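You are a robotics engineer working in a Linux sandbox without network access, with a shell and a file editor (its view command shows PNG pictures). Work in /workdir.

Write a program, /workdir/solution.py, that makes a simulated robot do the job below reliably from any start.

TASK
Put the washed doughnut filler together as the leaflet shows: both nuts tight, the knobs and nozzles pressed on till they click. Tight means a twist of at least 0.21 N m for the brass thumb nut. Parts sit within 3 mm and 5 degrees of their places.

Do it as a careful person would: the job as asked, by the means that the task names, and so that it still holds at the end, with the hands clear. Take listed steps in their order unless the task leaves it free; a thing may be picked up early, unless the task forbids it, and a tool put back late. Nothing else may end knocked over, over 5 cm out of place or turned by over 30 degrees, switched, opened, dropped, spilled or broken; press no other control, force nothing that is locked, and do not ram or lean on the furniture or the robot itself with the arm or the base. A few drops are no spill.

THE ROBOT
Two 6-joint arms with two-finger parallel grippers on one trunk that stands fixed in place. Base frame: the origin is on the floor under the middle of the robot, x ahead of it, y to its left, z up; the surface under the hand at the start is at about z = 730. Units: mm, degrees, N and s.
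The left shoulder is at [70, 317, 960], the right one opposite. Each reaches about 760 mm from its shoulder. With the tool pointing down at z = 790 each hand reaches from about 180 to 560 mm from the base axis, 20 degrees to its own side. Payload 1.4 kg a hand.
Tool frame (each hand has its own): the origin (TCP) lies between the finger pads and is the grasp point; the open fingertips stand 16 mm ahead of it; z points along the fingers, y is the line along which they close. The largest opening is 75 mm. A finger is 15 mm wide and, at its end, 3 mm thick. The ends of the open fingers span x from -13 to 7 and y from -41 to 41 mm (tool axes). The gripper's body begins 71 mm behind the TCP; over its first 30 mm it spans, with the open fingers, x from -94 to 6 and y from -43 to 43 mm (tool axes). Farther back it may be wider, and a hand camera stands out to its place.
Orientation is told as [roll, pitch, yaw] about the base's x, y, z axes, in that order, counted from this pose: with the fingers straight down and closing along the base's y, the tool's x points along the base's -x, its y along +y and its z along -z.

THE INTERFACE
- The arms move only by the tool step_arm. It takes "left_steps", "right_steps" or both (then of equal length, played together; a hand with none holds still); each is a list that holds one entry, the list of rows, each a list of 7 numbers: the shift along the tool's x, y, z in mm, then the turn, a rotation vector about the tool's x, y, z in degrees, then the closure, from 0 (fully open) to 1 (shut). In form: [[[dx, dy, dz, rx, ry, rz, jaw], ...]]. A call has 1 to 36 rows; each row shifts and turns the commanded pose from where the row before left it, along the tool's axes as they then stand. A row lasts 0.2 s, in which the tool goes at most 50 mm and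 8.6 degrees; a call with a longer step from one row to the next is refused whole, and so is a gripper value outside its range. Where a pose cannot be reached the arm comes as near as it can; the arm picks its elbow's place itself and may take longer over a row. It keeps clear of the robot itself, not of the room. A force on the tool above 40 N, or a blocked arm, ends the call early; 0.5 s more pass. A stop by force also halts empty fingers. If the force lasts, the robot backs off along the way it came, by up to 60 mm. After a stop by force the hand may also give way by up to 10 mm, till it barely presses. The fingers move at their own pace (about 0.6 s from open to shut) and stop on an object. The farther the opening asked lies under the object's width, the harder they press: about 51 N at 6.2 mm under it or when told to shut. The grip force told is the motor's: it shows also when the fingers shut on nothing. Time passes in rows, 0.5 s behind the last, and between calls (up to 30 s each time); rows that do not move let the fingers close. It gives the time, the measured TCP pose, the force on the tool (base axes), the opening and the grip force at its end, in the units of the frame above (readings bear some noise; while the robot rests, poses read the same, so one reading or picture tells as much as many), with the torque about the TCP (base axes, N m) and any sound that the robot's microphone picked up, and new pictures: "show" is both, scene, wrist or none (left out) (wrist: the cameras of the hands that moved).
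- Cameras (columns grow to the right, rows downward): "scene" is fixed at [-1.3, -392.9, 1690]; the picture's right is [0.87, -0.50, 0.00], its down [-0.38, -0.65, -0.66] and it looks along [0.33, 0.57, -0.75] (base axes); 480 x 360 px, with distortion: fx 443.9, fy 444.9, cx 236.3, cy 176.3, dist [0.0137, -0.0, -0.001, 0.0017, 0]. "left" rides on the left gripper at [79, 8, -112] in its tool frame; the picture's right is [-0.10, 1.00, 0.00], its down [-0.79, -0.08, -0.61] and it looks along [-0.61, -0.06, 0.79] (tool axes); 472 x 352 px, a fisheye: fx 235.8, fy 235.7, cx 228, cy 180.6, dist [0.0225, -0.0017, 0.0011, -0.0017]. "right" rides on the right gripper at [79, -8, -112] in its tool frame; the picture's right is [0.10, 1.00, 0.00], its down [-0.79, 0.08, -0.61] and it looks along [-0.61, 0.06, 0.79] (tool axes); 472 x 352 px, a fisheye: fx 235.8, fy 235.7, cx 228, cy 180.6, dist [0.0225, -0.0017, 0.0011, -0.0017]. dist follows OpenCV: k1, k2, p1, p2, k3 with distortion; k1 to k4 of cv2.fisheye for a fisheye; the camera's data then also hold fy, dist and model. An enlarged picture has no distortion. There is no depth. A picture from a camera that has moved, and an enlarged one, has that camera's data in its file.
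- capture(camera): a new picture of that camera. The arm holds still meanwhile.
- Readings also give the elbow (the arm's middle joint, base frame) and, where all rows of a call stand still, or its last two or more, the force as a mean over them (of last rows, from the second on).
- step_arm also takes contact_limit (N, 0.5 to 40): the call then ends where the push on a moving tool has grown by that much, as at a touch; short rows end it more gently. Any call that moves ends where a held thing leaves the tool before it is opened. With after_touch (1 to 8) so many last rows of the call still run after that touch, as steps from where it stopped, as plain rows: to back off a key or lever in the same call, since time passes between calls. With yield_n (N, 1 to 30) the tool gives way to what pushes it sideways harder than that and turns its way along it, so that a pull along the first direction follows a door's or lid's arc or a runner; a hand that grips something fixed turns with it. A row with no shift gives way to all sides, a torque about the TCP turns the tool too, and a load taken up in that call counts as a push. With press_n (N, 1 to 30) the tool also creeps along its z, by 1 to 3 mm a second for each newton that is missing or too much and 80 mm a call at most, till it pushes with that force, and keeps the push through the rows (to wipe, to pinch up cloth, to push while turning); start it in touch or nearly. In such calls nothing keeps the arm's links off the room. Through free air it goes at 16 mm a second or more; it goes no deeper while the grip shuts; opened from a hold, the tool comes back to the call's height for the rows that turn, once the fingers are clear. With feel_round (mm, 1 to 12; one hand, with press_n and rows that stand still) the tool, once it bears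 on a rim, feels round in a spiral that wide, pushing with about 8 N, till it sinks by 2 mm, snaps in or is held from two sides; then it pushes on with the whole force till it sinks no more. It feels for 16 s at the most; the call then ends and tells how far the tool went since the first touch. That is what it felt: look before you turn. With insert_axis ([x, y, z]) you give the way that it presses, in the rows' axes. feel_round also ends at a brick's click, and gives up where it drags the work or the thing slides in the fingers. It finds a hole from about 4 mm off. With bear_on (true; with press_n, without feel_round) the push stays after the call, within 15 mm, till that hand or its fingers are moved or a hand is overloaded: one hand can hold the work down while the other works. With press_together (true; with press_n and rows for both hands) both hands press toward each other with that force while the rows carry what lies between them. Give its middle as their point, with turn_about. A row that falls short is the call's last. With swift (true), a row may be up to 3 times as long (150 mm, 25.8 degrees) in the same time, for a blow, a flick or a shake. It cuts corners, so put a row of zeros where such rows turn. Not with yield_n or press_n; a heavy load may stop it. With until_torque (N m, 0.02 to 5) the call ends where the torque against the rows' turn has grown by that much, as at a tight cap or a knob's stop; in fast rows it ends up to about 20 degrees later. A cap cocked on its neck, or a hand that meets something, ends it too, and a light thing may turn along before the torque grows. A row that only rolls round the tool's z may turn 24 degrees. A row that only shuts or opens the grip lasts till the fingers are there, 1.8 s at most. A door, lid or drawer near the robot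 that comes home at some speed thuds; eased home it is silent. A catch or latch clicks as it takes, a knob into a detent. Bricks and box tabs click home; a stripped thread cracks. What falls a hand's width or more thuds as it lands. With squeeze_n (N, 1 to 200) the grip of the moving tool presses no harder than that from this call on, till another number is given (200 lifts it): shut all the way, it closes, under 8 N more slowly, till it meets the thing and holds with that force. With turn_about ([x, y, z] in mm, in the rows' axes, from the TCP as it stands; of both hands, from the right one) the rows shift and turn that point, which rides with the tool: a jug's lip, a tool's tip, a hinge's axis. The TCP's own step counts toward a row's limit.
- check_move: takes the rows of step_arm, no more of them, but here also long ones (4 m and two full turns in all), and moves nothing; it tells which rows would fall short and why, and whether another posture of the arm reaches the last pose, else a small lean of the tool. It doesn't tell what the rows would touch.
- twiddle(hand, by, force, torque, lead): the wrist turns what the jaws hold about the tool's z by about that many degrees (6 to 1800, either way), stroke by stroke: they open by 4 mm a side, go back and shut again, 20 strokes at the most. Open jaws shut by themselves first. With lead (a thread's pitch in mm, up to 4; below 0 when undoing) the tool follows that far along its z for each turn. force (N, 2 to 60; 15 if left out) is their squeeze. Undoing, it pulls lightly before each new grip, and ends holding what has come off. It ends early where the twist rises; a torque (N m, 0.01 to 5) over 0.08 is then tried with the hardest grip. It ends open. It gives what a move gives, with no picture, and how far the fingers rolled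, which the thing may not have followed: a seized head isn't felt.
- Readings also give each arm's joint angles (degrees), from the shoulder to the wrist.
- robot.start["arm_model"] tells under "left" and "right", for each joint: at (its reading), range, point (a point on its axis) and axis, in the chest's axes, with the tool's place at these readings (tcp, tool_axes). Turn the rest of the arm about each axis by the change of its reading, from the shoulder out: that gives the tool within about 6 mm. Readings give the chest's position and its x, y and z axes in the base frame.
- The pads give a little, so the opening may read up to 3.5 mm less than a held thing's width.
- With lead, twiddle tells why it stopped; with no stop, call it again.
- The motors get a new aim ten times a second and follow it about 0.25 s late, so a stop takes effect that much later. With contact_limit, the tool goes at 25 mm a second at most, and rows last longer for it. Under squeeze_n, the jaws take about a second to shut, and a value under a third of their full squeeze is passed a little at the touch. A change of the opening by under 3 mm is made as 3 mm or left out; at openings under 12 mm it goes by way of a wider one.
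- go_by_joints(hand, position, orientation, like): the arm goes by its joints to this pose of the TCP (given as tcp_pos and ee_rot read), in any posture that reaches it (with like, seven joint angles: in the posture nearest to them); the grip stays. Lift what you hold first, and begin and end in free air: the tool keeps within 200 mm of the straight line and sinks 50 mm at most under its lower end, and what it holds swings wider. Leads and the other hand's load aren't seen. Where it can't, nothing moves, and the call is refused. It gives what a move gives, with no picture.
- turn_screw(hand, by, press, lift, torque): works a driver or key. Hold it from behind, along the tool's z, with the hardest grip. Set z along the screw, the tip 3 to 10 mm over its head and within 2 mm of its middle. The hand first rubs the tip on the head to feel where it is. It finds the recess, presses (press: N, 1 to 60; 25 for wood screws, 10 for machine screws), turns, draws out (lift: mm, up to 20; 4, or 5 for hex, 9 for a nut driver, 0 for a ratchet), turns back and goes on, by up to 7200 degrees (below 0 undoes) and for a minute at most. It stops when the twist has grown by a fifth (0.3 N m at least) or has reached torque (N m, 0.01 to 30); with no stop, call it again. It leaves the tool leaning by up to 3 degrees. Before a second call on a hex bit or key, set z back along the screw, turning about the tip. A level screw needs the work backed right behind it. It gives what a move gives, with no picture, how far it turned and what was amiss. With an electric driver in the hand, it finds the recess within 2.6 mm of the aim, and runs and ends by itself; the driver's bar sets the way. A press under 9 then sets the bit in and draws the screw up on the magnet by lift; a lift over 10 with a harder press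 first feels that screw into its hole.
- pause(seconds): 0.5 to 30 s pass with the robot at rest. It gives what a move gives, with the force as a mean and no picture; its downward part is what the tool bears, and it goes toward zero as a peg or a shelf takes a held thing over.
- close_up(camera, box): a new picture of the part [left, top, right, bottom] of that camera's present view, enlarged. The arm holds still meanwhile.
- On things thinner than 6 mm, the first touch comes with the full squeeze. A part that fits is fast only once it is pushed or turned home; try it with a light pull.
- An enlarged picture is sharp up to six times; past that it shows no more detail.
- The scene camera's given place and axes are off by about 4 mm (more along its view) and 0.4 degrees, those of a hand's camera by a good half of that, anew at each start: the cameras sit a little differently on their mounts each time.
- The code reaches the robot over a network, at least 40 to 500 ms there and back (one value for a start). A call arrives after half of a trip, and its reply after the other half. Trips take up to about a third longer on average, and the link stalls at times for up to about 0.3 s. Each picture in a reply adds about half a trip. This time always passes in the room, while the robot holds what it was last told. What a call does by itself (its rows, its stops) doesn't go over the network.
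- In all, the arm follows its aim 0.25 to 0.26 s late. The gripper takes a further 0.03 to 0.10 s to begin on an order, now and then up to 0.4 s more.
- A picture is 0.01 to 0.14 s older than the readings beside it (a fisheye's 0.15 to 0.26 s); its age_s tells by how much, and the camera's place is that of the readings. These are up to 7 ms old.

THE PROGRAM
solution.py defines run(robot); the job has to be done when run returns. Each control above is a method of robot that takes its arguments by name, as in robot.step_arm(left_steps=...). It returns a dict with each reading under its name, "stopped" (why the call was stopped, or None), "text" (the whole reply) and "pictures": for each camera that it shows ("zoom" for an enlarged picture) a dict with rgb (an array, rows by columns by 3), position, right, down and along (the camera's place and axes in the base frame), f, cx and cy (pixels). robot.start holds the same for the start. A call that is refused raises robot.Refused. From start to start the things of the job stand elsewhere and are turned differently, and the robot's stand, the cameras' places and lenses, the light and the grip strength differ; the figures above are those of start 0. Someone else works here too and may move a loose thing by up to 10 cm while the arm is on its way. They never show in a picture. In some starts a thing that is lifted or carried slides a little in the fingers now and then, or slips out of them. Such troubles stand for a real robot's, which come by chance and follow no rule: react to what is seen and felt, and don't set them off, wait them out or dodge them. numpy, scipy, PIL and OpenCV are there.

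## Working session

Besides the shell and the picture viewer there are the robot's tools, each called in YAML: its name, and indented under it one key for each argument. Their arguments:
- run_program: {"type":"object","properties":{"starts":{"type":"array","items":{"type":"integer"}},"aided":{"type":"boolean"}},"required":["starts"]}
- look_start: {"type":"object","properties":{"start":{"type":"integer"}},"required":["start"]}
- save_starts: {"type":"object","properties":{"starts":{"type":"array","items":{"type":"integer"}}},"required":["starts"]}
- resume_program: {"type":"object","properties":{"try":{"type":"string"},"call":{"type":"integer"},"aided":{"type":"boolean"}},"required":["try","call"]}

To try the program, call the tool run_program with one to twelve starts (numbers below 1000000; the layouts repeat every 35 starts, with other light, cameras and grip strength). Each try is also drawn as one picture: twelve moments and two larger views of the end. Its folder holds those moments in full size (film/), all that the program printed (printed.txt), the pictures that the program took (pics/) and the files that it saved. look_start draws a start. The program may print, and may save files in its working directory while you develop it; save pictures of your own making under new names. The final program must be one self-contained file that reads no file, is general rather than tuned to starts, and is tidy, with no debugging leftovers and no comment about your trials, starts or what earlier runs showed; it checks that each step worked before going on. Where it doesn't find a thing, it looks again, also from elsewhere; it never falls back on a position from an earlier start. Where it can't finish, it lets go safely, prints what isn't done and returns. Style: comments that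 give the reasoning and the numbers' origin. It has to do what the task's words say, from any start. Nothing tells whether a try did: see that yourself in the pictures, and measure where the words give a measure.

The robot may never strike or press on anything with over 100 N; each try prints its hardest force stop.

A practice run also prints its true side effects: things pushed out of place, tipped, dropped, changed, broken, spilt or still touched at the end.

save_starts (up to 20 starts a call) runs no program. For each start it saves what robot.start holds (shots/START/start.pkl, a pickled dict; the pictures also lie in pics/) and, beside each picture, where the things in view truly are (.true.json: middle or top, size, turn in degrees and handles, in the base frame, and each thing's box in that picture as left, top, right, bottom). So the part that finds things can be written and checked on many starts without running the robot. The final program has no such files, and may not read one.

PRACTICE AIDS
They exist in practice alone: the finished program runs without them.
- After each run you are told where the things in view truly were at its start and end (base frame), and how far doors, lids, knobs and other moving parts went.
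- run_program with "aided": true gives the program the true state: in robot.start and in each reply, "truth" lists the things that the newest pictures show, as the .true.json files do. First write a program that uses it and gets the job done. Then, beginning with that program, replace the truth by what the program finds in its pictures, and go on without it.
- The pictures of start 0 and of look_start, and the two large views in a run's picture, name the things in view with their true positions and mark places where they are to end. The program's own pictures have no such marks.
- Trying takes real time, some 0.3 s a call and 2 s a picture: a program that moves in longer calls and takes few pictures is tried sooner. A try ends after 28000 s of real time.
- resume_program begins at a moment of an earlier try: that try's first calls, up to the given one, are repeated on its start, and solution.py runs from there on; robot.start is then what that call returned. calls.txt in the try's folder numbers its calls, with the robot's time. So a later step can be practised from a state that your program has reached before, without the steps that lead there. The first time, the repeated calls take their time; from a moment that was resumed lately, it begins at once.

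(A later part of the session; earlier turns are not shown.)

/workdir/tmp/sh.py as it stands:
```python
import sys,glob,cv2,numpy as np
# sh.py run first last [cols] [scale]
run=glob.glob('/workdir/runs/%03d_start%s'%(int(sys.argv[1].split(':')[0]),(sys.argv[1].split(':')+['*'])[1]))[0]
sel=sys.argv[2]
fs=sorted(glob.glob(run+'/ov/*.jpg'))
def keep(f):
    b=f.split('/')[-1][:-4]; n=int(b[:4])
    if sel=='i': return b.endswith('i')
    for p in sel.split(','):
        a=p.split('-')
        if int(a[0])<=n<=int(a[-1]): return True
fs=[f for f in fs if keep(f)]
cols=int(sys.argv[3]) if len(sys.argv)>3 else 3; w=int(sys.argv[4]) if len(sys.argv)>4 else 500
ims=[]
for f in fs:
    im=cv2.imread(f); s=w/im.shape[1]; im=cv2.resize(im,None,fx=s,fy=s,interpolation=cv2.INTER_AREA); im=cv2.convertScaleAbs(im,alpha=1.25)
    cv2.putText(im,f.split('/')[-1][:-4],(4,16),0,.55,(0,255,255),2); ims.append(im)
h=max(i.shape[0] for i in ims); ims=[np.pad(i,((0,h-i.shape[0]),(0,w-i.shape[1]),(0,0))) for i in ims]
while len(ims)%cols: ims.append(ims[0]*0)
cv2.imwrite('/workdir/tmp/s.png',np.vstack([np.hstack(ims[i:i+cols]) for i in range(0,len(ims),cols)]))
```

run_program:
  starts: [33,34,205,206,217,210,226,231,216,221,212,228]

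```text
start 33: the program ran to its end; ended at 1637 s after 930 calls; force stops 0; side effects: none; picture: runs/050_start33/film.png
truly, at the start (base frame, mm): red valve ball middle [239.0, 396.0, 739.0], turned 10.0 degrees; steel barrel middle [588.0, 458.0, 760.0], turned -157.0 degrees; white piston middle [483.0, 526.0, 796.0], turned -82.0 degrees; red valve ball middle [303.0, 614.0, 739.0], turned -173.0 degrees; steel barrel middle [402.0, 605.0, 760.0], turned -146.0 degrees; white piston middle [492.0, 471.0, 796.0], turned -82.0 degrees; red valve ball middle [368.0, 206.0, 739.0], turned 45.0 degrees; steel barrel middle [573.0, 197.0, 760.0], turned -126.0 degrees; white piston middle [500.0, 417.0, 796.0], turned -82.0 degrees; grey clamp plate middle [391.0, -113.0, 760.0], turned -4.0 degrees; red press bar middle [387.0, -181.0, 760.0], turned -4.0 degrees; black knob middle [320.0, 501.0, 763.0], turned -82.0 degrees; white nozzle middle [302.0, -33.0, 750.0], turned -94.0 degrees; black knob middle [328.0, 447.0, 762.0], turned -82.0 degrees; white nozzle middle [306.0, 21.0, 750.0], turned -94.0 degrees; black knob middle [336.0, 393.0, 762.0], turned -82.0 degrees
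truly, at the end (base frame, mm): steel barrel middle [424.0, 280.0, 827.0], turned 112.0 degrees; white piston middle [424.0, 171.0, 861.0], turned -60.0 degrees; steel barrel middle [424.0, 225.0, 827.0], turned -147.0 degrees; white piston middle [424.0, 280.0, 860.0], turned 14.0 degrees; steel barrel middle [425.0, 171.0, 827.0], turned -126.0 degrees; white piston middle [424.0, 225.0, 860.0], turned 15.0 degrees; grey clamp plate middle [424.0, 226.0, 859.0], turned -90.0 degrees; red press bar middle [424.0, 226.0, 902.0], turned -90.0 degrees; black knob middle [424.0, 280.0, 921.0], turned -15.0 degrees; white nozzle middle [353.0, 280.0, 780.0], turned -90.0 degrees; black knob middle [424.0, 225.0, 921.0], turned -45.0 degrees; white nozzle middle [353.0, 170.0, 780.0], turned -90.0 degrees; black knob middle [424.0, 171.0, 921.0], turned -60.0 degrees; white nozzle middle [353.0, 225.0, 780.0], turned -90.0 degrees; brass thumb nut middle [425.0, 123.0, 873.0], turned 67.0 degrees; brass thumb nut middle [425.0, 327.0, 873.0], turned 159.0 degrees
all done

start 34: the program ran to its end; ended at 2155 s after 958 calls; force stops 0; side effects: none; picture: runs/050_start34/film.png
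truly, at the start (base frame, mm): red valve ball middle [287.0, 371.0, 739.0], turned -42.0 degrees; steel barrel middle [470.0, 427.0, 761.0], turned 176.0 degrees; white piston middle [520.0, 585.0, 796.0], turned -90.0 degrees; red valve ball middle [374.0, 642.0, 739.0], turned 166.0 degrees; steel barrel middle [558.0, 424.0, 760.0], turned 78.0 degrees; white piston middle [520.0, 530.0, 796.0], turned -90.0 degrees; red valve ball middle [372.0, 405.0, 739.0], turned 57.0 degrees; steel barrel middle [240.0, 307.0, 760.0], turned -94.0 degrees; white piston middle [520.0, 476.0, 796.0], turned -90.0 degrees; grey clamp plate middle [455.0, -35.0, 760.0], turned 3.0 degrees; red press bar middle [458.0, -103.0, 760.0], turned 3.0 degrees; black knob middle [355.0, 585.0, 763.0], turned -90.0 degrees; white nozzle middle [357.0, 34.0, 750.0], turned -87.0 degrees; black knob middle [355.0, 530.0, 762.0], turned -90.0 degrees; white nozzle middle [355.0, 89.0, 750.0], turned -87.0 degrees; black knob middle [355.0, 475.0, 762.0], turned -90.0 degrees
truly, at the end (base frame, mm): steel barrel middle [425.0, 221.0, 827.0], turned 76.0 degrees; white piston middle [425.0, 221.0, 861.0], turned -180.0 degrees; steel barrel middle [424.0, 330.0, 827.0], turned 32.0 degrees; white piston middle [424.0, 330.0, 860.0], turned -15.0 degrees; steel barrel middle [424.0, 276.0, 827.0], turned -17.0 degrees; white piston middle [424.0, 276.0, 860.0], turned 179.0 degrees; grey clamp plate middle [424.0, 275.0, 859.0], turned -90.0 degrees; red press bar middle [424.0, 275.0, 902.0], turned 90.0 degrees; black knob middle [433.0, 525.0, 757.0], turned -146.0 degrees; white nozzle middle [357.0, 34.0, 750.0], turned -87.0 degrees; black knob middle [424.0, 276.0, 921.0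], turned -30.0 degrees; white nozzle middle [355.0, 89.0, 750.0], turned -87.0 degrees; black knob middle [424.0, 330.0, 921.0], turned -15.0 degrees; white nozzle middle [489.0, 96.0, 750.0], turned -87.0 degrees; brass thumb nut middle [425.0, 377.0, 873.0], turned -136.0 degrees; brass thumb nut middle [425.0, 173.0, 873.0], turned 87.0 degrees
m, shunned)
    ~~~~~~~~~~~~~~^^^^^^^^^^^^^^^^^^^^^^
  File "/workdir/src/k_job.py", line 161, in make_room
    self.sweep(parts[self.chance.integers(len(parts))])
    ~~~~~~~~~~^^^^^^^^^^^^^^^^^^^^^^^^^^^^^^^^^^^^^^^^^
  File "/workdir/src/k_job.py", line 222, in sweep
    raise Mishap(f"the {part.kind.name} lies where it cannot be got at")
harness.Mishap: the knob lies where it cannot be got at

start 205: the program ran to its end; ended at 2168 s after 1131 calls; force stops 0; side effects: none; picture: runs/050_start205/film.png
truly, at the start (base frame, mm): red valve ball middle [239.0, 333.0, 739.0], turned -99.0 degrees; steel barrel middle [566.0, 418.0, 760.0], turned -66.0 degrees; white piston middle [520.0, 585.0, 796.0], turned -90.0 degrees; steel barrel middle [225.0, 637.0, 760.0], turned 168.0 degrees; white piston middle [520.0, 530.0, 796.0], turned -90.0 degrees; red valve ball middle [326.0, 262.0, 739.0], turned -157.0 degrees; steel barrel middle [588.0, 491.0, 760.0], turned -161.0 degrees; white piston middle [520.0, 475.0, 796.0], turned -90.0 degrees; grey clamp plate middle [361.0, -34.0, 760.0], turned -2.0 degrees; red press bar middle [358.0, -102.0, 760.0], turned -2.0 degrees; black knob middle [355.0, 585.0, 763.0], turned -90.0 degrees; white nozzle middle [271.0, 44.0, 750.0], turned -92.0 degrees; black knob middle [355.0, 530.0, 762.0], turned -90.0 degrees; white nozzle middle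 [273.0, 99.0, 750.0], turned -92.0 degrees; black knob middle [355.0, 475.0, 762.0], turned -90.0 degrees; white nozzle middle [408.0, 93.0, 750.0], turned -92.0 degrees
truly, at the end (base frame, mm): steel barrel middle [424.0, 330.0, 827.0], turned -84.0 degrees; white piston middle [424.0, 274.0, 860.0], turned 43.0 degrees; steel barrel middle [424.0, 274.0, 827.0], turned 167.0 degrees; white piston middle [424.0, 220.0, 861.0], turned 44.0 degrees; steel barrel middle [424.0, 220.0, 827.0], turned 177.0 degrees; white piston middle [425.0, 330.0, 860.0], turned -106.0 degrees; grey clamp plate middle [424.0, 275.0, 859.0], turned -90.0 degrees; red press bar middle [425.0, 275.0, 902.0], turned -90.0 degrees; black knob middle [424.0, 220.0, 921.0], turned 120.0 degrees; white nozzle middle [353.0, 330.0, 780.0], turned -90.0 degrees; black knob middle [425.0, 330.0, 921.0], turned -30.0 degrees; white nozzle middle [353.0, 220.0, 781.0], turned -90.0 degrees; black knob middle [424.0, 274.0, 921.0], turned -30.0 degrees; white nozzle middle [353.0, 275.0, 780.0], turned -90.0 degrees; brass thumb nut middle [425.0, 377.0, 873.0], turned -104.0 degrees; brass thumb nut middle [425.0, 173.0, 873.0], turned -120.0 degrees
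all done

start 206: the program ran to its end; ended at 2005 s after 1101 calls; force stops 0; side effects: none; picture: runs/050_start206/film.png
truly, at the start (base frame, mm): red valve ball middle [294.0, 667.0, 739.0], turned -40.0 degrees; steel barrel middle [516.0, 428.0, 761.0], turned 160.0 degrees; white piston middle [570.0, 585.0, 796.0], turned -90.0 degrees; red valve ball middle [272.0, 350.0, 739.0], turned 174.0 degrees; steel barrel middle [532.0, 660.0, 760.0], turned 60.0 degrees; white piston middle [570.0, 530.0, 796.0], turned -90.0 degrees; red valve ball middle [652.0, 310.0, 739.0], turned 38.0 degrees; steel barrel middle [646.0, 395.0, 760.0], turned -62.0 degrees; white piston middle [570.0, 475.0, 796.0], turned -90.0 degrees; grey clamp plate middle [484.0, -49.0, 760.0], turned 2.0 degrees; red press bar middle [486.0, -117.0, 760.0], turned 2.0 degrees; black knob middle [405.0, 585.0, 763.0], turned -90.0 degrees; white nozzle middle [387.0, 21.0, 750.0], turned -88.0 degrees; black knob middle [405.0, 530.0, 762.0], turned -90.0 degrees; white nozzle middle [385.0, 76.0, 750.0], turned -88.0 degrees; black knob middle [405.0, 475.0, 762.0], turned -90.0 degrees
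truly, at the end (base frame, mm): steel barrel middle [474.0, 275.0, 827.0], turned 12.0 degrees; white piston middle [475.0, 220.0, 861.0], turned -135.0 degrees; steel barrel middle [474.0, 330.0, 827.0], turned 20.0 degrees; white piston middle [474.0, 330.0, 860.0], turned -30.0 degrees; steel barrel middle [475.0, 220.0, 827.0], turned -39.0 degrees; white piston middle [474.0, 275.0, 860.0], turned -45.0 degrees; grey clamp plate middle [474.0, 275.0, 859.0], turned 90.0 degrees; red press bar middle [474.0, 275.0, 902.0], turned -90.0 degrees; black knob middle [475.0, 220.0, 921.0], turned -30.0 degrees; white nozzle middle [403.0, 275.0, 780.0], turned -90.0 degrees; black knob middle [474.0, 330.0, 921.0], turned -16.0 degrees; white nozzle middle [403.0, 330.0, 780.0], turned -90.0 degrees; black knob middle [474.0, 275.0, 921.0], turned -30.0 degrees; white nozzle middle [403.0, 220.0, 780.0], turned -90.0 degrees; brass thumb nut middle [475.0, 173.0, 873.0], turned 86.0 degrees; brass thumb nut middle [475.0, 377.0, 873.0], turned 92.0 degrees
all done

start 217: the program ran to its end; ended at 1859 s after 1063 calls; force stops 0; side effects: none; picture: runs/050_start217/film.png
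truly, at the start (base frame, mm): red valve ball middle [360.0, 233.0, 739.0], turned -17.0 degrees; steel barrel middle [347.0, 302.0, 760.0], turned 48.0 degrees; white piston middle [563.0, 505.0, 796.0], turned -104.0 degrees; red valve ball middle [320.0, 211.0, 739.0], turned -47.0 degrees; steel barrel middle [665.0, 452.0, 748.0], turned -105.0 degrees; white piston middle [550.0, 452.0, 796.0], turned -104.0 degrees; red valve ball middle [249.0, 396.0, 739.0], turned 85.0 degrees; steel barrel middle [610.0, 168.0, 760.0], turned 7.0 degrees; white piston middle [537.0, 398.0, 796.0], turned -104.0 degrees; grey clamp plate middle [419.0, -81.0, 760.0], turned -1.0 degrees; red press bar middle [417.0, -149.0, 760.0], turned -1.0 degrees; black knob middle [403.0, 545.0, 763.0], turned -104.0 degrees; white nozzle middle [326.0, -6.0, 750.0], turned -91.0 degrees; black knob middle [390.0, 492.0, 762.0], turned -104.0 degrees; white nozzle middle [327.0, 49.0, 750.0], turned -91.0 degrees; black knob middle [377.0, 439.0, 762.0], turned -104.0 degrees
truly, at the end (base frame, mm): steel barrel middle [424.0, 224.0, 827.0], turned -42.0 degrees; white piston middle [426.0, 170.0, 861.0], turned -135.0 degrees; steel barrel middle [426.0, 280.0, 827.0], turned -46.0 degrees; white piston middle [426.0, 280.0, 860.0], turned -46.0 degrees; steel barrel middle [426.0, 170.0, 827.0], turned -43.0 degrees; white piston middle [424.0, 225.0, 860.0], turned -60.0 degrees; grey clamp plate middle [425.0, 225.0, 859.0], turned -90.0 degrees; red press bar middle [425.0, 225.0, 902.0], turned -90.0 degrees; black knob middle [424.0, 225.0, 921.0], turned -60.0 degrees; white nozzle middle [353.0, 170.0, 781.0], turned -90.0 degrees; black knob middle [426.0, 170.0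, 921.0], turned 120.0 degrees; white nozzle middle [353.0, 280.0, 780.0], turned -89.0 degrees; black knob middle [426.0, 280.0, 921.0], turned -59.0 degrees; white nozzle middle [353.0, 225.0, 780.0], turned -90.0 degrees; brass thumb nut middle [425.0, 327.0, 873.0], turned -149.0 degrees; brass thumb nut middle [425.0, 123.0, 873.0], turned 170.0 degrees
all done

start 210: the program ran to its end; ended at 1545 s after 865 calls; force stops 0; side effects: none; picture: runs/050_start210/film.png
truly, at the start (base frame, mm): red valve ball middle [333.0, 684.0, 739.0], turned 103.0 degrees; steel barrel middle [405.0, 674.0, 760.0], turned 5.0 degrees; white piston middle [451.0, 578.0, 796.0], turned -92.0 degrees; red valve ball middle [489.0, 669.0, 739.0], turned -153.0 degrees; steel barrel middle [541.0, 325.0, 760.0], turned 101.0 degrees; white piston middle [449.0, 523.0, 796.0], turned -92.0 degrees; red valve ball middle [497.0, 623.0, 739.0], turned -59.0 degrees; steel barrel middle [283.0, 666.0, 760.0], turned 23.0 degrees; white piston middle [448.0, 468.0, 796.0], turned -92.0 degrees; grey clamp plate middle [405.0, -45.0, 760.0], turned 0.0 degrees; red press bar middle [405.0, -113.0, 760.0], turned 0.0 degrees; black knob middle [286.0, 583.0, 763.0], turned -92.0 degrees; white nozzle middle [312.0, 29.0, 750.0], turned -90.0 degrees; black knob middle [284.0, 528.0, 762.0], turned -92.0 degrees; white nozzle middle [312.0, 84.0, 750.0], turned -90.0 degrees; black knob middle [283.0, 473.0, 762.0], turned -92.0 degrees
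truly, at the end (base frame, mm): steel barrel middle [374.0, 330.0, 827.0], turned -146.0 degrees; white piston middle [374.0, 221.0, 861.0], turned -30.0 degrees; steel barrel middle [375.0, 221.0, 827.0], turned 147.0 degrees; white piston middle [376.0, 275.0, 860.0], turned -105.0 degrees; steel barrel middle [375.0, 275.0, 827.0], turned 23.0 degrees; white piston middle [374.0, 330.0, 860.0], turned 90.0 degrees; grey clamp plate middle [375.0, 275.0, 859.0], turned 90.0 degrees; red press bar middle [375.0, 275.0, 902.0], turned -90.0 degrees; black knob middle [376.0, 275.0, 921.0], turned -15.0 degrees; white nozzle middle [303.0, 330.0, 780.0], turned -90.0 degrees; black knob middle [374.0, 330.0, 921.0], turned -75.0 degrees; white nozzle middle [303.0, 220.0, 780.0], turned -90.0 degrees; black knob middle [374.0, 221.0, 921.0], turned 105.0 degrees; white nozzle middle [303.0, 275.0, 780.0], turned -89.0 degrees; brass thumb nut middle [375.0, 377.0, 873.0], turned -180.0 degrees; brass thumb nut middle [375.0, 173.0, 873.0], turned -176.0 degrees
all done

start 226: the program ran to its end; ended at 1671 s after 974 calls; force stops 0; side effects: none; picture: runs/050_start226/film.png
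truly, at the start (base frame, mm): red valve ball middle [582.0, 499.0, 739.0], turned 85.0 degrees; steel barrel middle [376.0, 647.0, 760.0], turned -117.0 degrees; white piston middle [520.0, 585.0, 796.0], turned -90.0 degrees; red valve ball middle [390.0, 421.0, 739.0], turned 94.0 degrees; steel barrel middle [240.0, 364.0, 760.0], turned -163.0 degrees; white piston middle [520.0, 530.0, 796.0], turned -90.0 degrees; red valve ball middle [273.0, 184.0, 739.0], turned -4.0 degrees; steel barrel middle [612.0, 336.0, 760.0], turned -153.0 degrees; white piston middle [520.0, 475.0, 796.0], turned -90.0 degrees; grey clamp plate middle [433.0, -44.0, 760.0], turned -11.0 degrees; red press bar middle [420.0, -111.0, 760.0], turned -11.0 degrees; black knob middle [355.0, 585.0, 763.0], turned -90.0 degrees; white nozzle middle [355.0, 46.0, 750.0], turned -101.0 degrees; black knob middle [355.0, 530.0, 762.0], turned -90.0 degrees; white nozzle middle [365.0, 100.0, 750.0], turned -101.0 degrees; black knob middle [355.0, 475.0, 762.0], turned -90.0 degrees
truly, at the end (base frame, mm): steel barrel middle [424.0, 274.0, 827.0], turned 135.0 degrees; white piston middle [424.0, 220.0, 861.0], turned 135.0 degrees; steel barrel middle [425.0, 330.0, 827.0], turned -89.0 degrees; white piston middle [424.0, 330.0, 860.0], turned -105.0 degrees; steel barrel middle [424.0, 220.0, 827.0], turned -79.0 degrees; white piston middle [424.0, 274.0, 860.0], turned -157.0 degrees; grey clamp plate middle [424.0, 276.0, 859.0], turned 90.0 degrees; red press bar middle [424.0, 275.0, 902.0], turned -90.0 degrees; black knob middle [424.0, 220.0, 921.0], turned -75.0 degrees; white nozzle middle [353.0, 275.0, 779.0], turned -90.0 degrees; black knob middle [424.0, 330.0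, 921.0], turned 0.0 degrees; white nozzle middle [353.0, 330.0, 780.0], turned -90.0 degrees; black knob middle [424.0, 274.0, 921.0], turned -105.0 degrees; white nozzle middle [353.0, 220.0, 780.0], turned -90.0 degrees; brass thumb nut middle [425.0, 173.0, 873.0], turned 93.0 degrees; brass thumb nut middle [425.0, 377.0, 873.0], turned 41.0 degrees
all done

start 231: the program ran to its end; ended at 1847 s after 943 calls; force stops 0; side effects: none; picture: runs/050_start231/film.png
truly, at the start (base frame, mm): red valve ball middle [600.0, 521.0, 739.0], turned -68.0 degrees; steel barrel middle [236.0, 400.0, 747.0], turned -8.0 degrees; white piston middle [486.0, 581.0, 796.0], turned -94.0 degrees; red valve ball middle [331.0, 239.0, 739.0], turned 152.0 degrees; steel barrel middle [243.0, 341.0, 760.0], turned -163.0 degrees; white piston middle [482.0, 526.0, 796.0], turned -94.0 degrees; steel barrel middle [543.0, 618.0, 760.0], turned 107.0 degrees; white piston middle [478.0, 471.0, 796.0], turned -94.0 degrees; grey clamp plate middle [460.0, -39.0, 760.0], turned 12.0 degrees; red press bar middle [474.0, -106.0, 760.0], turned 12.0 degrees; black knob middle [321.0, 592.0, 762.0], turned -94.0 degrees; white nozzle middle [353.0, 14.0, 750.0], turned -78.0 degrees; black knob middle [317.0, 537.0, 762.0], turned -94.0 degrees; white nozzle middle [342.0, 68.0, 750.0], turned -78.0 degrees; black knob middle [313.0, 483.0, 762.0], turned -94.0 degrees; white nozzle middle [474.0, 96.0, 750.0], turned -78.0 degrees
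truly, at the end (base frame, mm): steel barrel middle [425.0, 220.0, 827.0], turned 41.0 degrees; white piston middle [424.0, 221.0, 861.0], turned -150.0 degrees; steel barrel middle [425.0, 275.0, 827.0], turned -88.0 degrees; white piston middle [424.0, 330.0, 860.0], turned -178.0 degrees; steel barrel middle [424.0, 330.0, 827.0], turned 46.0 degrees; white piston middle [425.0, 275.0, 860.0], turned -150.0 degrees; grey clamp plate middle [424.0, 276.0, 859.0], turned -90.0 degrees; red press bar middle [424.0, 275.0, 902.0], turned -90.0 degrees; black knob middle [424.0, 221.0, 921.0], turned -59.0 degrees; white nozzle middle [353.0, 275.0, 780.0], turned -90.0 degrees; black knob middle [424.0, 330.0, 921.0], turned -45.0 degrees; white nozzle middle [353.0, 220.0, 780.0], turned -90.0 degrees; black knob middle [425.0, 275.0, 921.0], turned -45.0 degrees; white nozzle middle [353.0, 330.0, 780.0], turned -90.0 degrees; brass thumb nut middle [425.0, 173.0, 873.0], turned -144.0 degrees; brass thumb nut middle [425.0, 377.0, 873.0], turned 165.0 degrees
all done

start 216: the program ran to its end; ended at 1766 s after 924 calls; force stops 0; side effects: none; picture: runs/050_start216/film.png
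truly, at the start (base frame, mm): red valve ball middle [307.0, 415.0, 739.0], turned -102.0 degrees; steel barrel middle [260.0, 313.0, 760.0], turned 135.0 degrees; white piston middle [520.0, 585.0, 796.0], turned -90.0 degrees; red valve ball middle [374.0, 347.0, 739.0], turned -147.0 degrees; steel barrel middle [334.0, 253.0, 760.0], turned 120.0 degrees; white piston middle [520.0, 530.0, 796.0], turned -90.0 degrees; red valve ball middle [247.0, 464.0, 739.0], turned -54.0 degrees; steel barrel middle [591.0, 494.0, 760.0], turned -51.0 degrees; white piston middle [520.0, 475.0, 796.0], turned -90.0 degrees; grey clamp plate middle [482.0, -37.0, 760.0], turned 12.0 degrees; red press bar middle [496.0, -103.0, 760.0], turned 12.0 degrees; black knob middle [355.0, 585.0, 763.0], turned -90.0 degrees; white nozzle middle [375.0, 16.0, 750.0], turned -78.0 degrees; black knob middle [355.0, 530.0, 762.0], turned -90.0 degrees; white nozzle middle [364.0, 70.0, 750.0], turned -78.0 degrees; black knob middle [355.0, 475.0, 762.0], turned -90.0 degrees
truly, at the end (base frame, mm): steel barrel middle [424.0, 330.0, 827.0], turned -150.0 degrees; white piston middle [424.0, 220.0, 861.0], turned -45.0 degrees; steel barrel middle [424.0, 276.0, 827.0], turned -165.0 degrees; steel barrel middle [424.0, 220.0, 827.0], turned -35.0 degrees; white piston middle [425.0, 276.0, 860.0], turned -17.0 degrees; grey clamp plate middle [424.0, 274.0, 859.0], turned -90.0 degrees; red press bar middle [424.0, 275.0, 902.0], turned -90.0 degrees; black knob middle [425.0, 276.0, 921.0], turned -75.0 degrees; white nozzle middle [353.0, 275.0, 780.0], turned -90.0 degrees; white nozzle middle [353.0, 330.0, 780.0], turned -90.0 degrees; black knob middle [424.0, 220.0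, 921.0], turned -151.0 degrees; white nozzle middle [353.0, 220.0, 780.0], turned -90.0 degrees; brass thumb nut middle [425.0, 377.0, 873.0], turned 135.0 degrees; brass thumb nut middle [425.0, 173.0, 873.0], turned 37.0 degrees; short mould end middle [311.0, -318.0, 775.0], turned 0.0 degrees; copper divider middle [405.0, -310.0, 769.0], turned 0.0 degrees
all done

start 221: the program ran to its end; ended at 1704 s after 928 calls; force stops 0; side effects: none; picture: runs/050_start221/film.png
truly, at the start (base frame, mm): red valve ball middle [613.0, 484.0, 739.0], turned -72.0 degrees; steel barrel middle [266.0, 592.0, 760.0], turned 176.0 degrees; white piston middle [530.0, 528.0, 796.0], turned -93.0 degrees; red valve ball middle [229.0, 413.0, 739.0], turned -26.0 degrees; steel barrel middle [575.0, 234.0, 760.0], turned 31.0 degrees; white piston middle [527.0, 473.0, 796.0], turned -93.0 degrees; red valve ball middle [301.0, 110.0, 739.0], turned -33.0 degrees; steel barrel middle [286.0, 328.0, 760.0], turned -73.0 degrees; white piston middle [524.0, 418.0, 796.0], turned -93.0 degrees; grey clamp plate middle [375.0, -91.0, 760.0], turned 4.0 degrees; red press bar middle [380.0, -159.0, 760.0], turned 4.0 degrees; black knob middle [365.0, 535.0, 763.0], turned -93.0 degrees; white nozzle middle [276.0, -25.0, 750.0], turned -86.0 degrees; black knob middle [362.0, 481.0, 762.0], turned -93.0 degrees; white nozzle middle [272.0, 30.0, 750.0], turned -86.0 degrees; black knob middle [360.0, 426.0, 762.0], turned -93.0 degrees
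truly, at the end (base frame, mm): steel barrel middle [425.0, 224.0, 827.0], turned 171.0 degrees; white piston middle [424.0, 170.0, 861.0], turned -90.0 degrees; steel barrel middle [424.0, 170.0, 827.0], turned 76.0 degrees; white piston middle [424.0, 280.0, 860.0], turned -75.0 degrees; steel barrel middle [425.0, 280.0, 827.0], turned 0.0 degrees; white piston middle [425.0, 224.0, 860.0], turned -152.0 degrees; grey clamp plate middle [424.0, 225.0, 859.0], turned -90.0 degrees; red press bar middle [425.0, 225.0, 902.0], turned -90.0 degrees; black knob middle [424.0, 280.0, 921.0], turned -60.0 degrees; white nozzle middle [353.0, 280.0, 780.0], turned -90.0 degrees; black knob middle [424.0, 170.0, 921.0], turned -60.0 degrees; white nozzle middle [353.0, 170.0, 780.0], turned -90.0 degrees; black knob middle [425.0, 224.0, 921.0], turned -45.0 degrees; white nozzle middle [353.0, 225.0, 780.0], turned -90.0 degrees; brass thumb nut middle [425.0, 123.0, 873.0], turned 174.0 degrees; brass thumb nut middle [425.0, 327.0, 873.0], turned -39.0 degrees
all done

start 212: the program ran to its end; ended at 1768 s after 1018 calls; force stops 0; side effects: none; picture: runs/050_start212/film.png
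truly, at the start (base frame, mm): steel barrel middle [303.0, 421.0, 760.0], turned 76.0 degrees; white piston middle [497.0, 576.0, 796.0], turned -91.0 degrees; red valve ball middle [415.0, 649.0, 739.0], turned 39.0 degrees; steel barrel middle [604.0, 551.0, 760.0], turned -34.0 degrees; white piston middle [496.0, 521.0, 796.0], turned -91.0 degrees; steel barrel middle [291.0, 282.0, 760.0], turned -83.0 degrees; white piston middle [495.0, 466.0, 796.0], turned -91.0 degrees; grey clamp plate middle [397.0, -56.0, 760.0], turned -11.0 degrees; red press bar middle [384.0, -123.0, 760.0], turned -11.0 degrees; black knob middle [332.0, 580.0, 763.0], turned -91.0 degrees; white nozzle middle [320.0, 34.0, 750.0], turned -101.0 degrees; black knob middle [331.0, 525.0, 762.0], turned -91.0 degrees; white nozzle middle [330.0, 88.0, 750.0], turned -101.0 degrees; black knob middle [330.0, 470.0, 762.0], turned -91.0 degrees; white nozzle middle [463.0, 62.0, 750.0], turned -101.0 degrees; brass thumb nut middle [327.0, 155.0, 738.0], turned 93.0 degrees
truly, at the end (base frame, mm): steel barrel middle [424.0, 274.0, 827.0], turned 76.0 degrees; white piston middle [425.0, 220.0, 861.0], turned -90.0 degrees; steel barrel middle [425.0, 220.0, 827.0], turned -67.0 degrees; white piston middle [424.0, 330.0, 860.0], turned -14.0 degrees; steel barrel middle [424.0, 330.0, 827.0], turned -10.0 degrees; white piston middle [424.0, 275.0, 860.0], turned -166.0 degrees; grey clamp plate middle [425.0, 275.0, 859.0], turned 90.0 degrees; red press bar middle [424.0, 275.0, 902.0], turned -90.0 degrees; black knob middle [424.0, 330.0, 921.0], turned -30.0 degrees; white nozzle middle [353.0, 330.0, 780.0], turned -90.0 degrees; black knob middle [425.0, 220.0, 921.0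], turned -76.0 degrees; white nozzle middle [353.0, 220.0, 780.0], turned -90.0 degrees; black knob middle [424.0, 275.0, 921.0], turned -60.0 degrees; white nozzle middle [353.0, 275.0, 780.0], turned -90.0 degrees; brass thumb nut middle [425.0, 377.0, 873.0], turned 40.0 degrees; brass thumb nut middle [425.0, 173.0, 873.0], turned 137.0 degrees
all done

start 228: the program ran to its end; ended at 1705 s after 885 calls; force stops 0; side effects: none; picture: runs/050_start228/film.png
truly, at the start (base frame, mm): red valve ball middle [222.0, 330.0, 739.0], turned 93.0 degrees; steel barrel middle [388.0, 654.0, 760.0], turned -24.0 degrees; white piston middle [469.0, 559.0, 796.0], turned -89.0 degrees; red valve ball middle [607.0, 418.0, 739.0], turned -4.0 degrees; steel barrel middle [252.0, 615.0, 760.0], turned 56.0 degrees; white piston middle [469.0, 504.0, 796.0], turned -89.0 degrees; red valve ball middle [284.0, 361.0, 739.0], turned -10.0 degrees; steel barrel middle [357.0, 389.0, 760.0], turned 51.0 degrees; white piston middle [470.0, 449.0, 796.0], turned -89.0 degrees; grey clamp plate middle [441.0, -48.0, 760.0], turned 12.0 degrees; red press bar middle [455.0, -114.0, 760.0], turned 12.0 degrees; black knob middle [304.0, 556.0, 763.0], turned -89.0 degrees; white nozzle middle [333.0, 4.0, 750.0], turned -78.0 degrees; black knob middle [304.0, 501.0, 762.0], turned -89.0 degrees; white nozzle middle [321.0, 58.0, 750.0], turned -78.0 degrees; black knob middle [305.0, 446.0, 762.0], turned -89.0 degrees
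truly, at the end (base frame, mm): steel barrel middle [424.0, 329.0, 827.0], turned 20.0 degrees; white piston middle [424.0, 220.0, 861.0], turned -105.0 degrees; steel barrel middle [424.0, 275.0, 827.0], turned 56.0 degrees; white piston middle [424.0, 330.0, 860.0], turned -47.0 degrees; steel barrel middle [424.0, 220.0, 827.0], turned -71.0 degrees; white piston middle [424.0, 275.0, 860.0], turned -135.0 degrees; grey clamp plate middle [424.0, 275.0, 859.0], turned -90.0 degrees; red press bar middle [424.0, 275.0, 902.0], turned -90.0 degrees; black knob middle [424.0, 330.0, 921.0], turned -45.0 degrees; white nozzle middle [353.0, 330.0, 780.0], turned -90.0 degrees; black knob middle [424.0, 275.0, 921.0], turned -30.0 degrees; white nozzle middle [353.0, 220.0, 780.0], turned -90.0 degrees; black knob middle [424.0, 220.0, 921.0], turned -45.0 degrees; white nozzle middle [353.0, 275.0, 780.0], turned -90.0 degrees; brass thumb nut middle [425.0, 377.0, 873.0], turned -104.0 degrees; brass thumb nut middle [425.0, 173.0, 873.0], turned 78.0 degrees
all done
```

```bash
cd /workdir; for s in 33 34 205 206 217 210 226 231 216 221 212 228; do echo "== $s"; grep -e MISHAP runs/050_start$s/dev.log | awk '{$2="";$3="";$4="";$5="";print}' | cut -c1-100 | head -12; done; wc -l tmp/stress1.txt; grep -c FAIL tmp/stress1.txt; grep -c Traceback tmp/stress1.txt
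```

```text
== 33
149     the arm fell short
== 34
633     the bar slipped out of the fingers
729     the knob is not where it was
781     the knob lies where it cannot be got at
825     the knob lies where it cannot be got at
869     the knob is not where it was
886     the knob lies where it cannot be got at
933     the knob lies where it cannot be got at
945     the knob lies where it cannot be got at
957     the knob lies where it cannot be got at
== 205
242     the barrel slipped out of the fingers
320     the barrel slipped out of the fingers
== 206
354     the plate slipped out of the fingers
994     the fingers missed the nozzle
1057     the fingers missed the nozzle
== 217
929     the fingers missed the nozzle
1025     the fingers missed the nozzle
== 210
== 226
306     the piston slipped out of the fingers
930     the fingers missed the nozzle
== 231
175     the barrel is not where it was
722     the bar slipped out of the fingers
== 216
== 221
== 212
206     the ball lies otherwise than it seemed
== 228
48 tmp/stress1.txt
2
0
```

```bash
cd /workdir && python -c "
import cv2
a=cv2.imread('runs/050_start216/film.png')[600:,:640]; b=cv2.imread('runs/050_start34/film.png')[600:,:640]
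import numpy as np
cv2.imwrite('tmp/s.png',np.hstack([a,b]))"; W=170 ./lg 050 34 660 860 | grep -v -e twist | head -60
```

```text
661 tap [0. 0. 0.] [-0.73 0.73 25.94] [-1.32 1.12 16.23] [-1.40 0.10 -1.30]
662 slide 2 [-0.94 0.51 2.58] 0.52 [0.30 -0.50 -0.10]
663 slide 2 [0.92 0.53 0. ] 0.21 [1.10 -0.30 5.20]
664 slide 6 [ 0.17 1.15 -0.9 ] 0.36 [-1.80 -0.50 6.80]
670 refit bar(427,273,902|z 0,-0.01,1.00) [0.46 0.46 0.48 0.44 0.46 -0.55 -0.28]
670 placed [-0.04 -1.29 0.53] 0.67
670 STEP 18 put on a knob
670 plan left False 0.10 knob(356,530,762|z 0,0,1.00) (-4,0,10|z 0.17,0,-0.98) (427,274,920|z 0,0,1.00)
675 refit knob(357,530,762|z 0,-0.01,1.00) [0.50 0.50 0.49 0.50 0.50 -0.36 -0.52]
675 pick knob(357,530,762|z 0,-0.01,1.00) (355,533,773|z 0.09,-0.14,-0.99) [ 0.38 -0.09 0.09 0.32 -0.06 -0.04] 6.37
678 gripped 22.60 24
683 refit knob(429,274,951|z -0.01,0,1.00) [0.36 0.37 0.17 0.18 0.32 -0.30 -0.36]
686 refit knob(426,273,939|z -0.01,0,1.00) [0.46 0.46 0.40 0.45 0.28 -0.45 -0.36]
686 inhand [-0.21 0.05 -1.82 0.02 -0.49 -0. ] 5.05
689 tap [0. 0. 0.] [-0.23 0.28 14.67] [-1.06 0.36 4.16] [0.50 0.60 0.30]
690 slide 2 [-0.45 1.18 1.57] 0.17 [0.70 0.60 7.30]
691 call step_arm heard: snap F=[1, -0, 5.4] T=[0.07, -0.01, 0.02] w=22.6
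691 thrust 13 1 (422,275,930|z 0.17,0,-0.99)
697 refit knob(427,275,920|z 0,0,1.00) [0.47 0.47 0.48 0.47 0.39 -0.36 -0.56]
697 placed [-0.04 1.11 -0.2 ] 0.35
697 STEP 19 put on a knob
697 plan left False 0.10 knob(357,475,762|z 0,0,1.00) (-4,0,10|z 0.17,0,-0.98) (427,329,920|z 0,0,1.00)
702 refit knob(357,475,762|z 0,0,1.00) [0.50 0.50 0.50 0.50 0.50 -0.34 -0.60]
702 pick knob(357,475,762|z 0,0,1.00) (355,478,772|z 0.09,-0.15,-0.99) [ 0.15 -0.07 -0.09 0.11 -0.07 -0.01] 6.28
705 gripped 22.60 24
710 refit knob(429,329,952|z -0.02,0,1.00) [0.49 0.49 0.47 0.23 0.36 -0.44 -0.43]
713 refit knob(426,329,937|z -0.01,0,1.00) [0.54 0.54 0.50 0.48 0.25 -0.52 -0.43]
713 inhand [-1.55 0.15 -2.29 -0.01 -0.75 -0. ] 4.52
716 tap [0. 0. 0.] [-0.1 0.35 13.1 ] [-1.24 0. 3.94] [0.10 0.50 -0.20]
717 slide 2 [-0.23 0.1 1.77] 0.22 [0.90 0.30 6.40]
718 call step_arm heard: snap F=[-0, 0, 3.4] T=[0.04, -0.03, -0.04] w=22.6
718 thrust 13 1 (422,327,929|z 0.16,0.04,-0.99)
724 refit knob(426,329,920|z 0,0,1.00) [0.46 0.46 0.46 0.46 0.44 -0.38 -0.54]
724 placed [-0.3 -0.26 0.01] 0.25
724 STEP 20 put on a knob
724 plan left False 0.10 knob(357,585,762|z 0,0,1.00) (-4,0,10|z 0.17,0,-0.98) (427,219,920|z 0,0,1.00)
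729 refit knob(357,585,762|z 0,0,1.00) [0 0.03 0.02 0.02 0.03 0 -0.01]
729 MISHAP the knob is not where it was
729 scan 97 3 0 0
739 inspect knob [0.03 0.01 0.01 -0.01] (426,524,762|z -0.72,0.69,0)
743 inspect knob [0 0] (477,519,762|z 0,0,-1.00)
747 inspect knob [0 0.02] (497,594,762|z 0,0,-1.00)
747 scan 736 12 0.05 0.05
774 inspect knob [-0.03 0 0.01 0.03] (451,231,877|z -1.00,-0.05,0.01)
778 inspect knob [0.03 0.02] (451,184,877|z 1.00,0,0)
781 inspect knob [0.41 0.31 0.10 -0.02 0.33] (418,395,746|z 0.01,-0.84,0.54)
781 room []
781 room []
781 push tips inf 180 []
781 MISHAP the knob lies where it cannot be got at
781 scan 74 4 0 0
792 inspect knob [0.06 0.02 0.02 -0.04 0 0 0.08 0.10 0.12 0.13 0 0.15 0 0.13] (457,394,742|z 0.52,-0.09,-0.85)
796 inspect knob [0.02 0.06 0.03 0 0 0 0 0 0 0 0] (416,196,928|z -0.04,-0.43,0.90)
800 inspect knob [0 0.04] (402,305,817|z -1.00,-0.02,0)
803 inspect knob [0 0] (472,275,852|z -0.96,0.26,0)
803 scan 737 9 0.05 0.05
825 inspect knob [0.01 0.05 0.02 0.08 0 0 0.13 0.16 0.15 0 0 0.32] (421,155,743|z 0,0.80,0.60)
825 room []
825 room []
825 push tips inf 180 []
```

View /workdir/tmp/s.png

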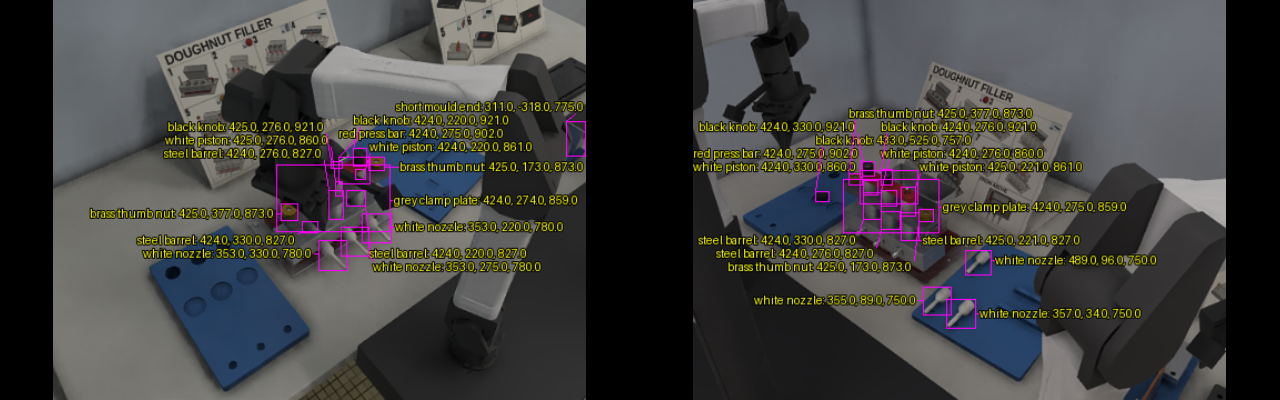

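```bash
cd /workdir && python tmp/sh.py 050:34 739,781,825,869 4 380; cat tmp/stress1.txt | tail -22 | cut -c1-200; pgrep -f stress.py
```

```text
ok 046_start78 1 457172 x352 ball moved [-114.  317.   30.] z [0. 0. 1.] 1 1s
ok 046_start22 14 852632 x423 knob moved [-72. 377.  13.] z [0. 0. 1.] 0 1s
ok 040_start53 11 804443 x435 piston moved [  6. 231.  80.] z [0. 0. 1.] 3 1s
ok 040_start73 6 839881 x480 plate fell [-97. -32.   6.] z [0. 0. 1.] 4 2s
ok 046_start20 9 673681 x462 piston moved [ 48. 305.  80.] z [0. 0. 1.] 3 1s
ok 049_start77 18 753030 x426 nozzle fell [  34. -219.   20.] z [-0.9  0.4 -0.2] 2 2s
ok 039_start12 2 545072 x416 ball moved [133.  70.  10.] z [0. 0. 1.] [room ][room ][tip inf 180][pis 6 55][pis 6 55][pis 3 30]2 12s
ok 049_start27 1 683286 x428 ball moved [-52. -31.  10.] z [0. 0. 1.] [room ]7 4s
ok 049_start26 14 873345 x472 knob moved [-102.  365.   12.] z [0. 0. 1.] 0 1s
ok 040_start53 10 802364 x435 piston fell [-43. 213.  34.] z [0.1 1.  0. ] 6 1s
ok 046_start78 3 479488 x352 barrel moved [-173.   -4.   30.] z [0. 0. 1.] 0 1s
ok 046_start83 4 855226 x417 barrel fell [ 62. 129.  36.] z [-0. -0. -1.] [room ]15>3 16s
ok 049_start23 16 840012 x431 nozzle fell [-104.   -4.    9.] z [ 0.4  0.9 -0.2] 8>2 8s
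ok 049_start29 5 471909 x372 barrel fell [-124.   47.   30.] z [0. 0. 1.] 0 1s
ok 046_start21 5 919436 x431 barrel fell [-151.  -35.   18.] z [-0.5 -0.9  0. ] 3 1s
ok 039_start11 15 645720 x428 knob fell [-77.  77.  13.] z [0. 0. 1.] 0 1s
ok 040_start73 13 413021 x480 knob moved [  9. 273.  33.] z [0. 0. 1.] 0 1s
ok 049_start27 18 281877 x428 nozzle moved [ -32. -261.   21.] z [-0.6  0.8 -0.2] 2 2s
ok 040_start41 4 692541 x425 barrel moved [101. 169.  50.] z [0. 0. 1.] 0 1s
ok 046_start22 16 805054 x423 nozzle fell [-171. -123.    9.] z [-0.1 -1.  -0.2] 8>2 7s
ok 049_start32 18 894903 x420 nozzle moved [   0. -169.    9.] z [ 1.   0.2 -0.2] 14>5 8s
ok 039_start16 0 482212 x424 ball moved [-159.  -10.   10.] z [0. 0. 1.] 1 1s
13397
```

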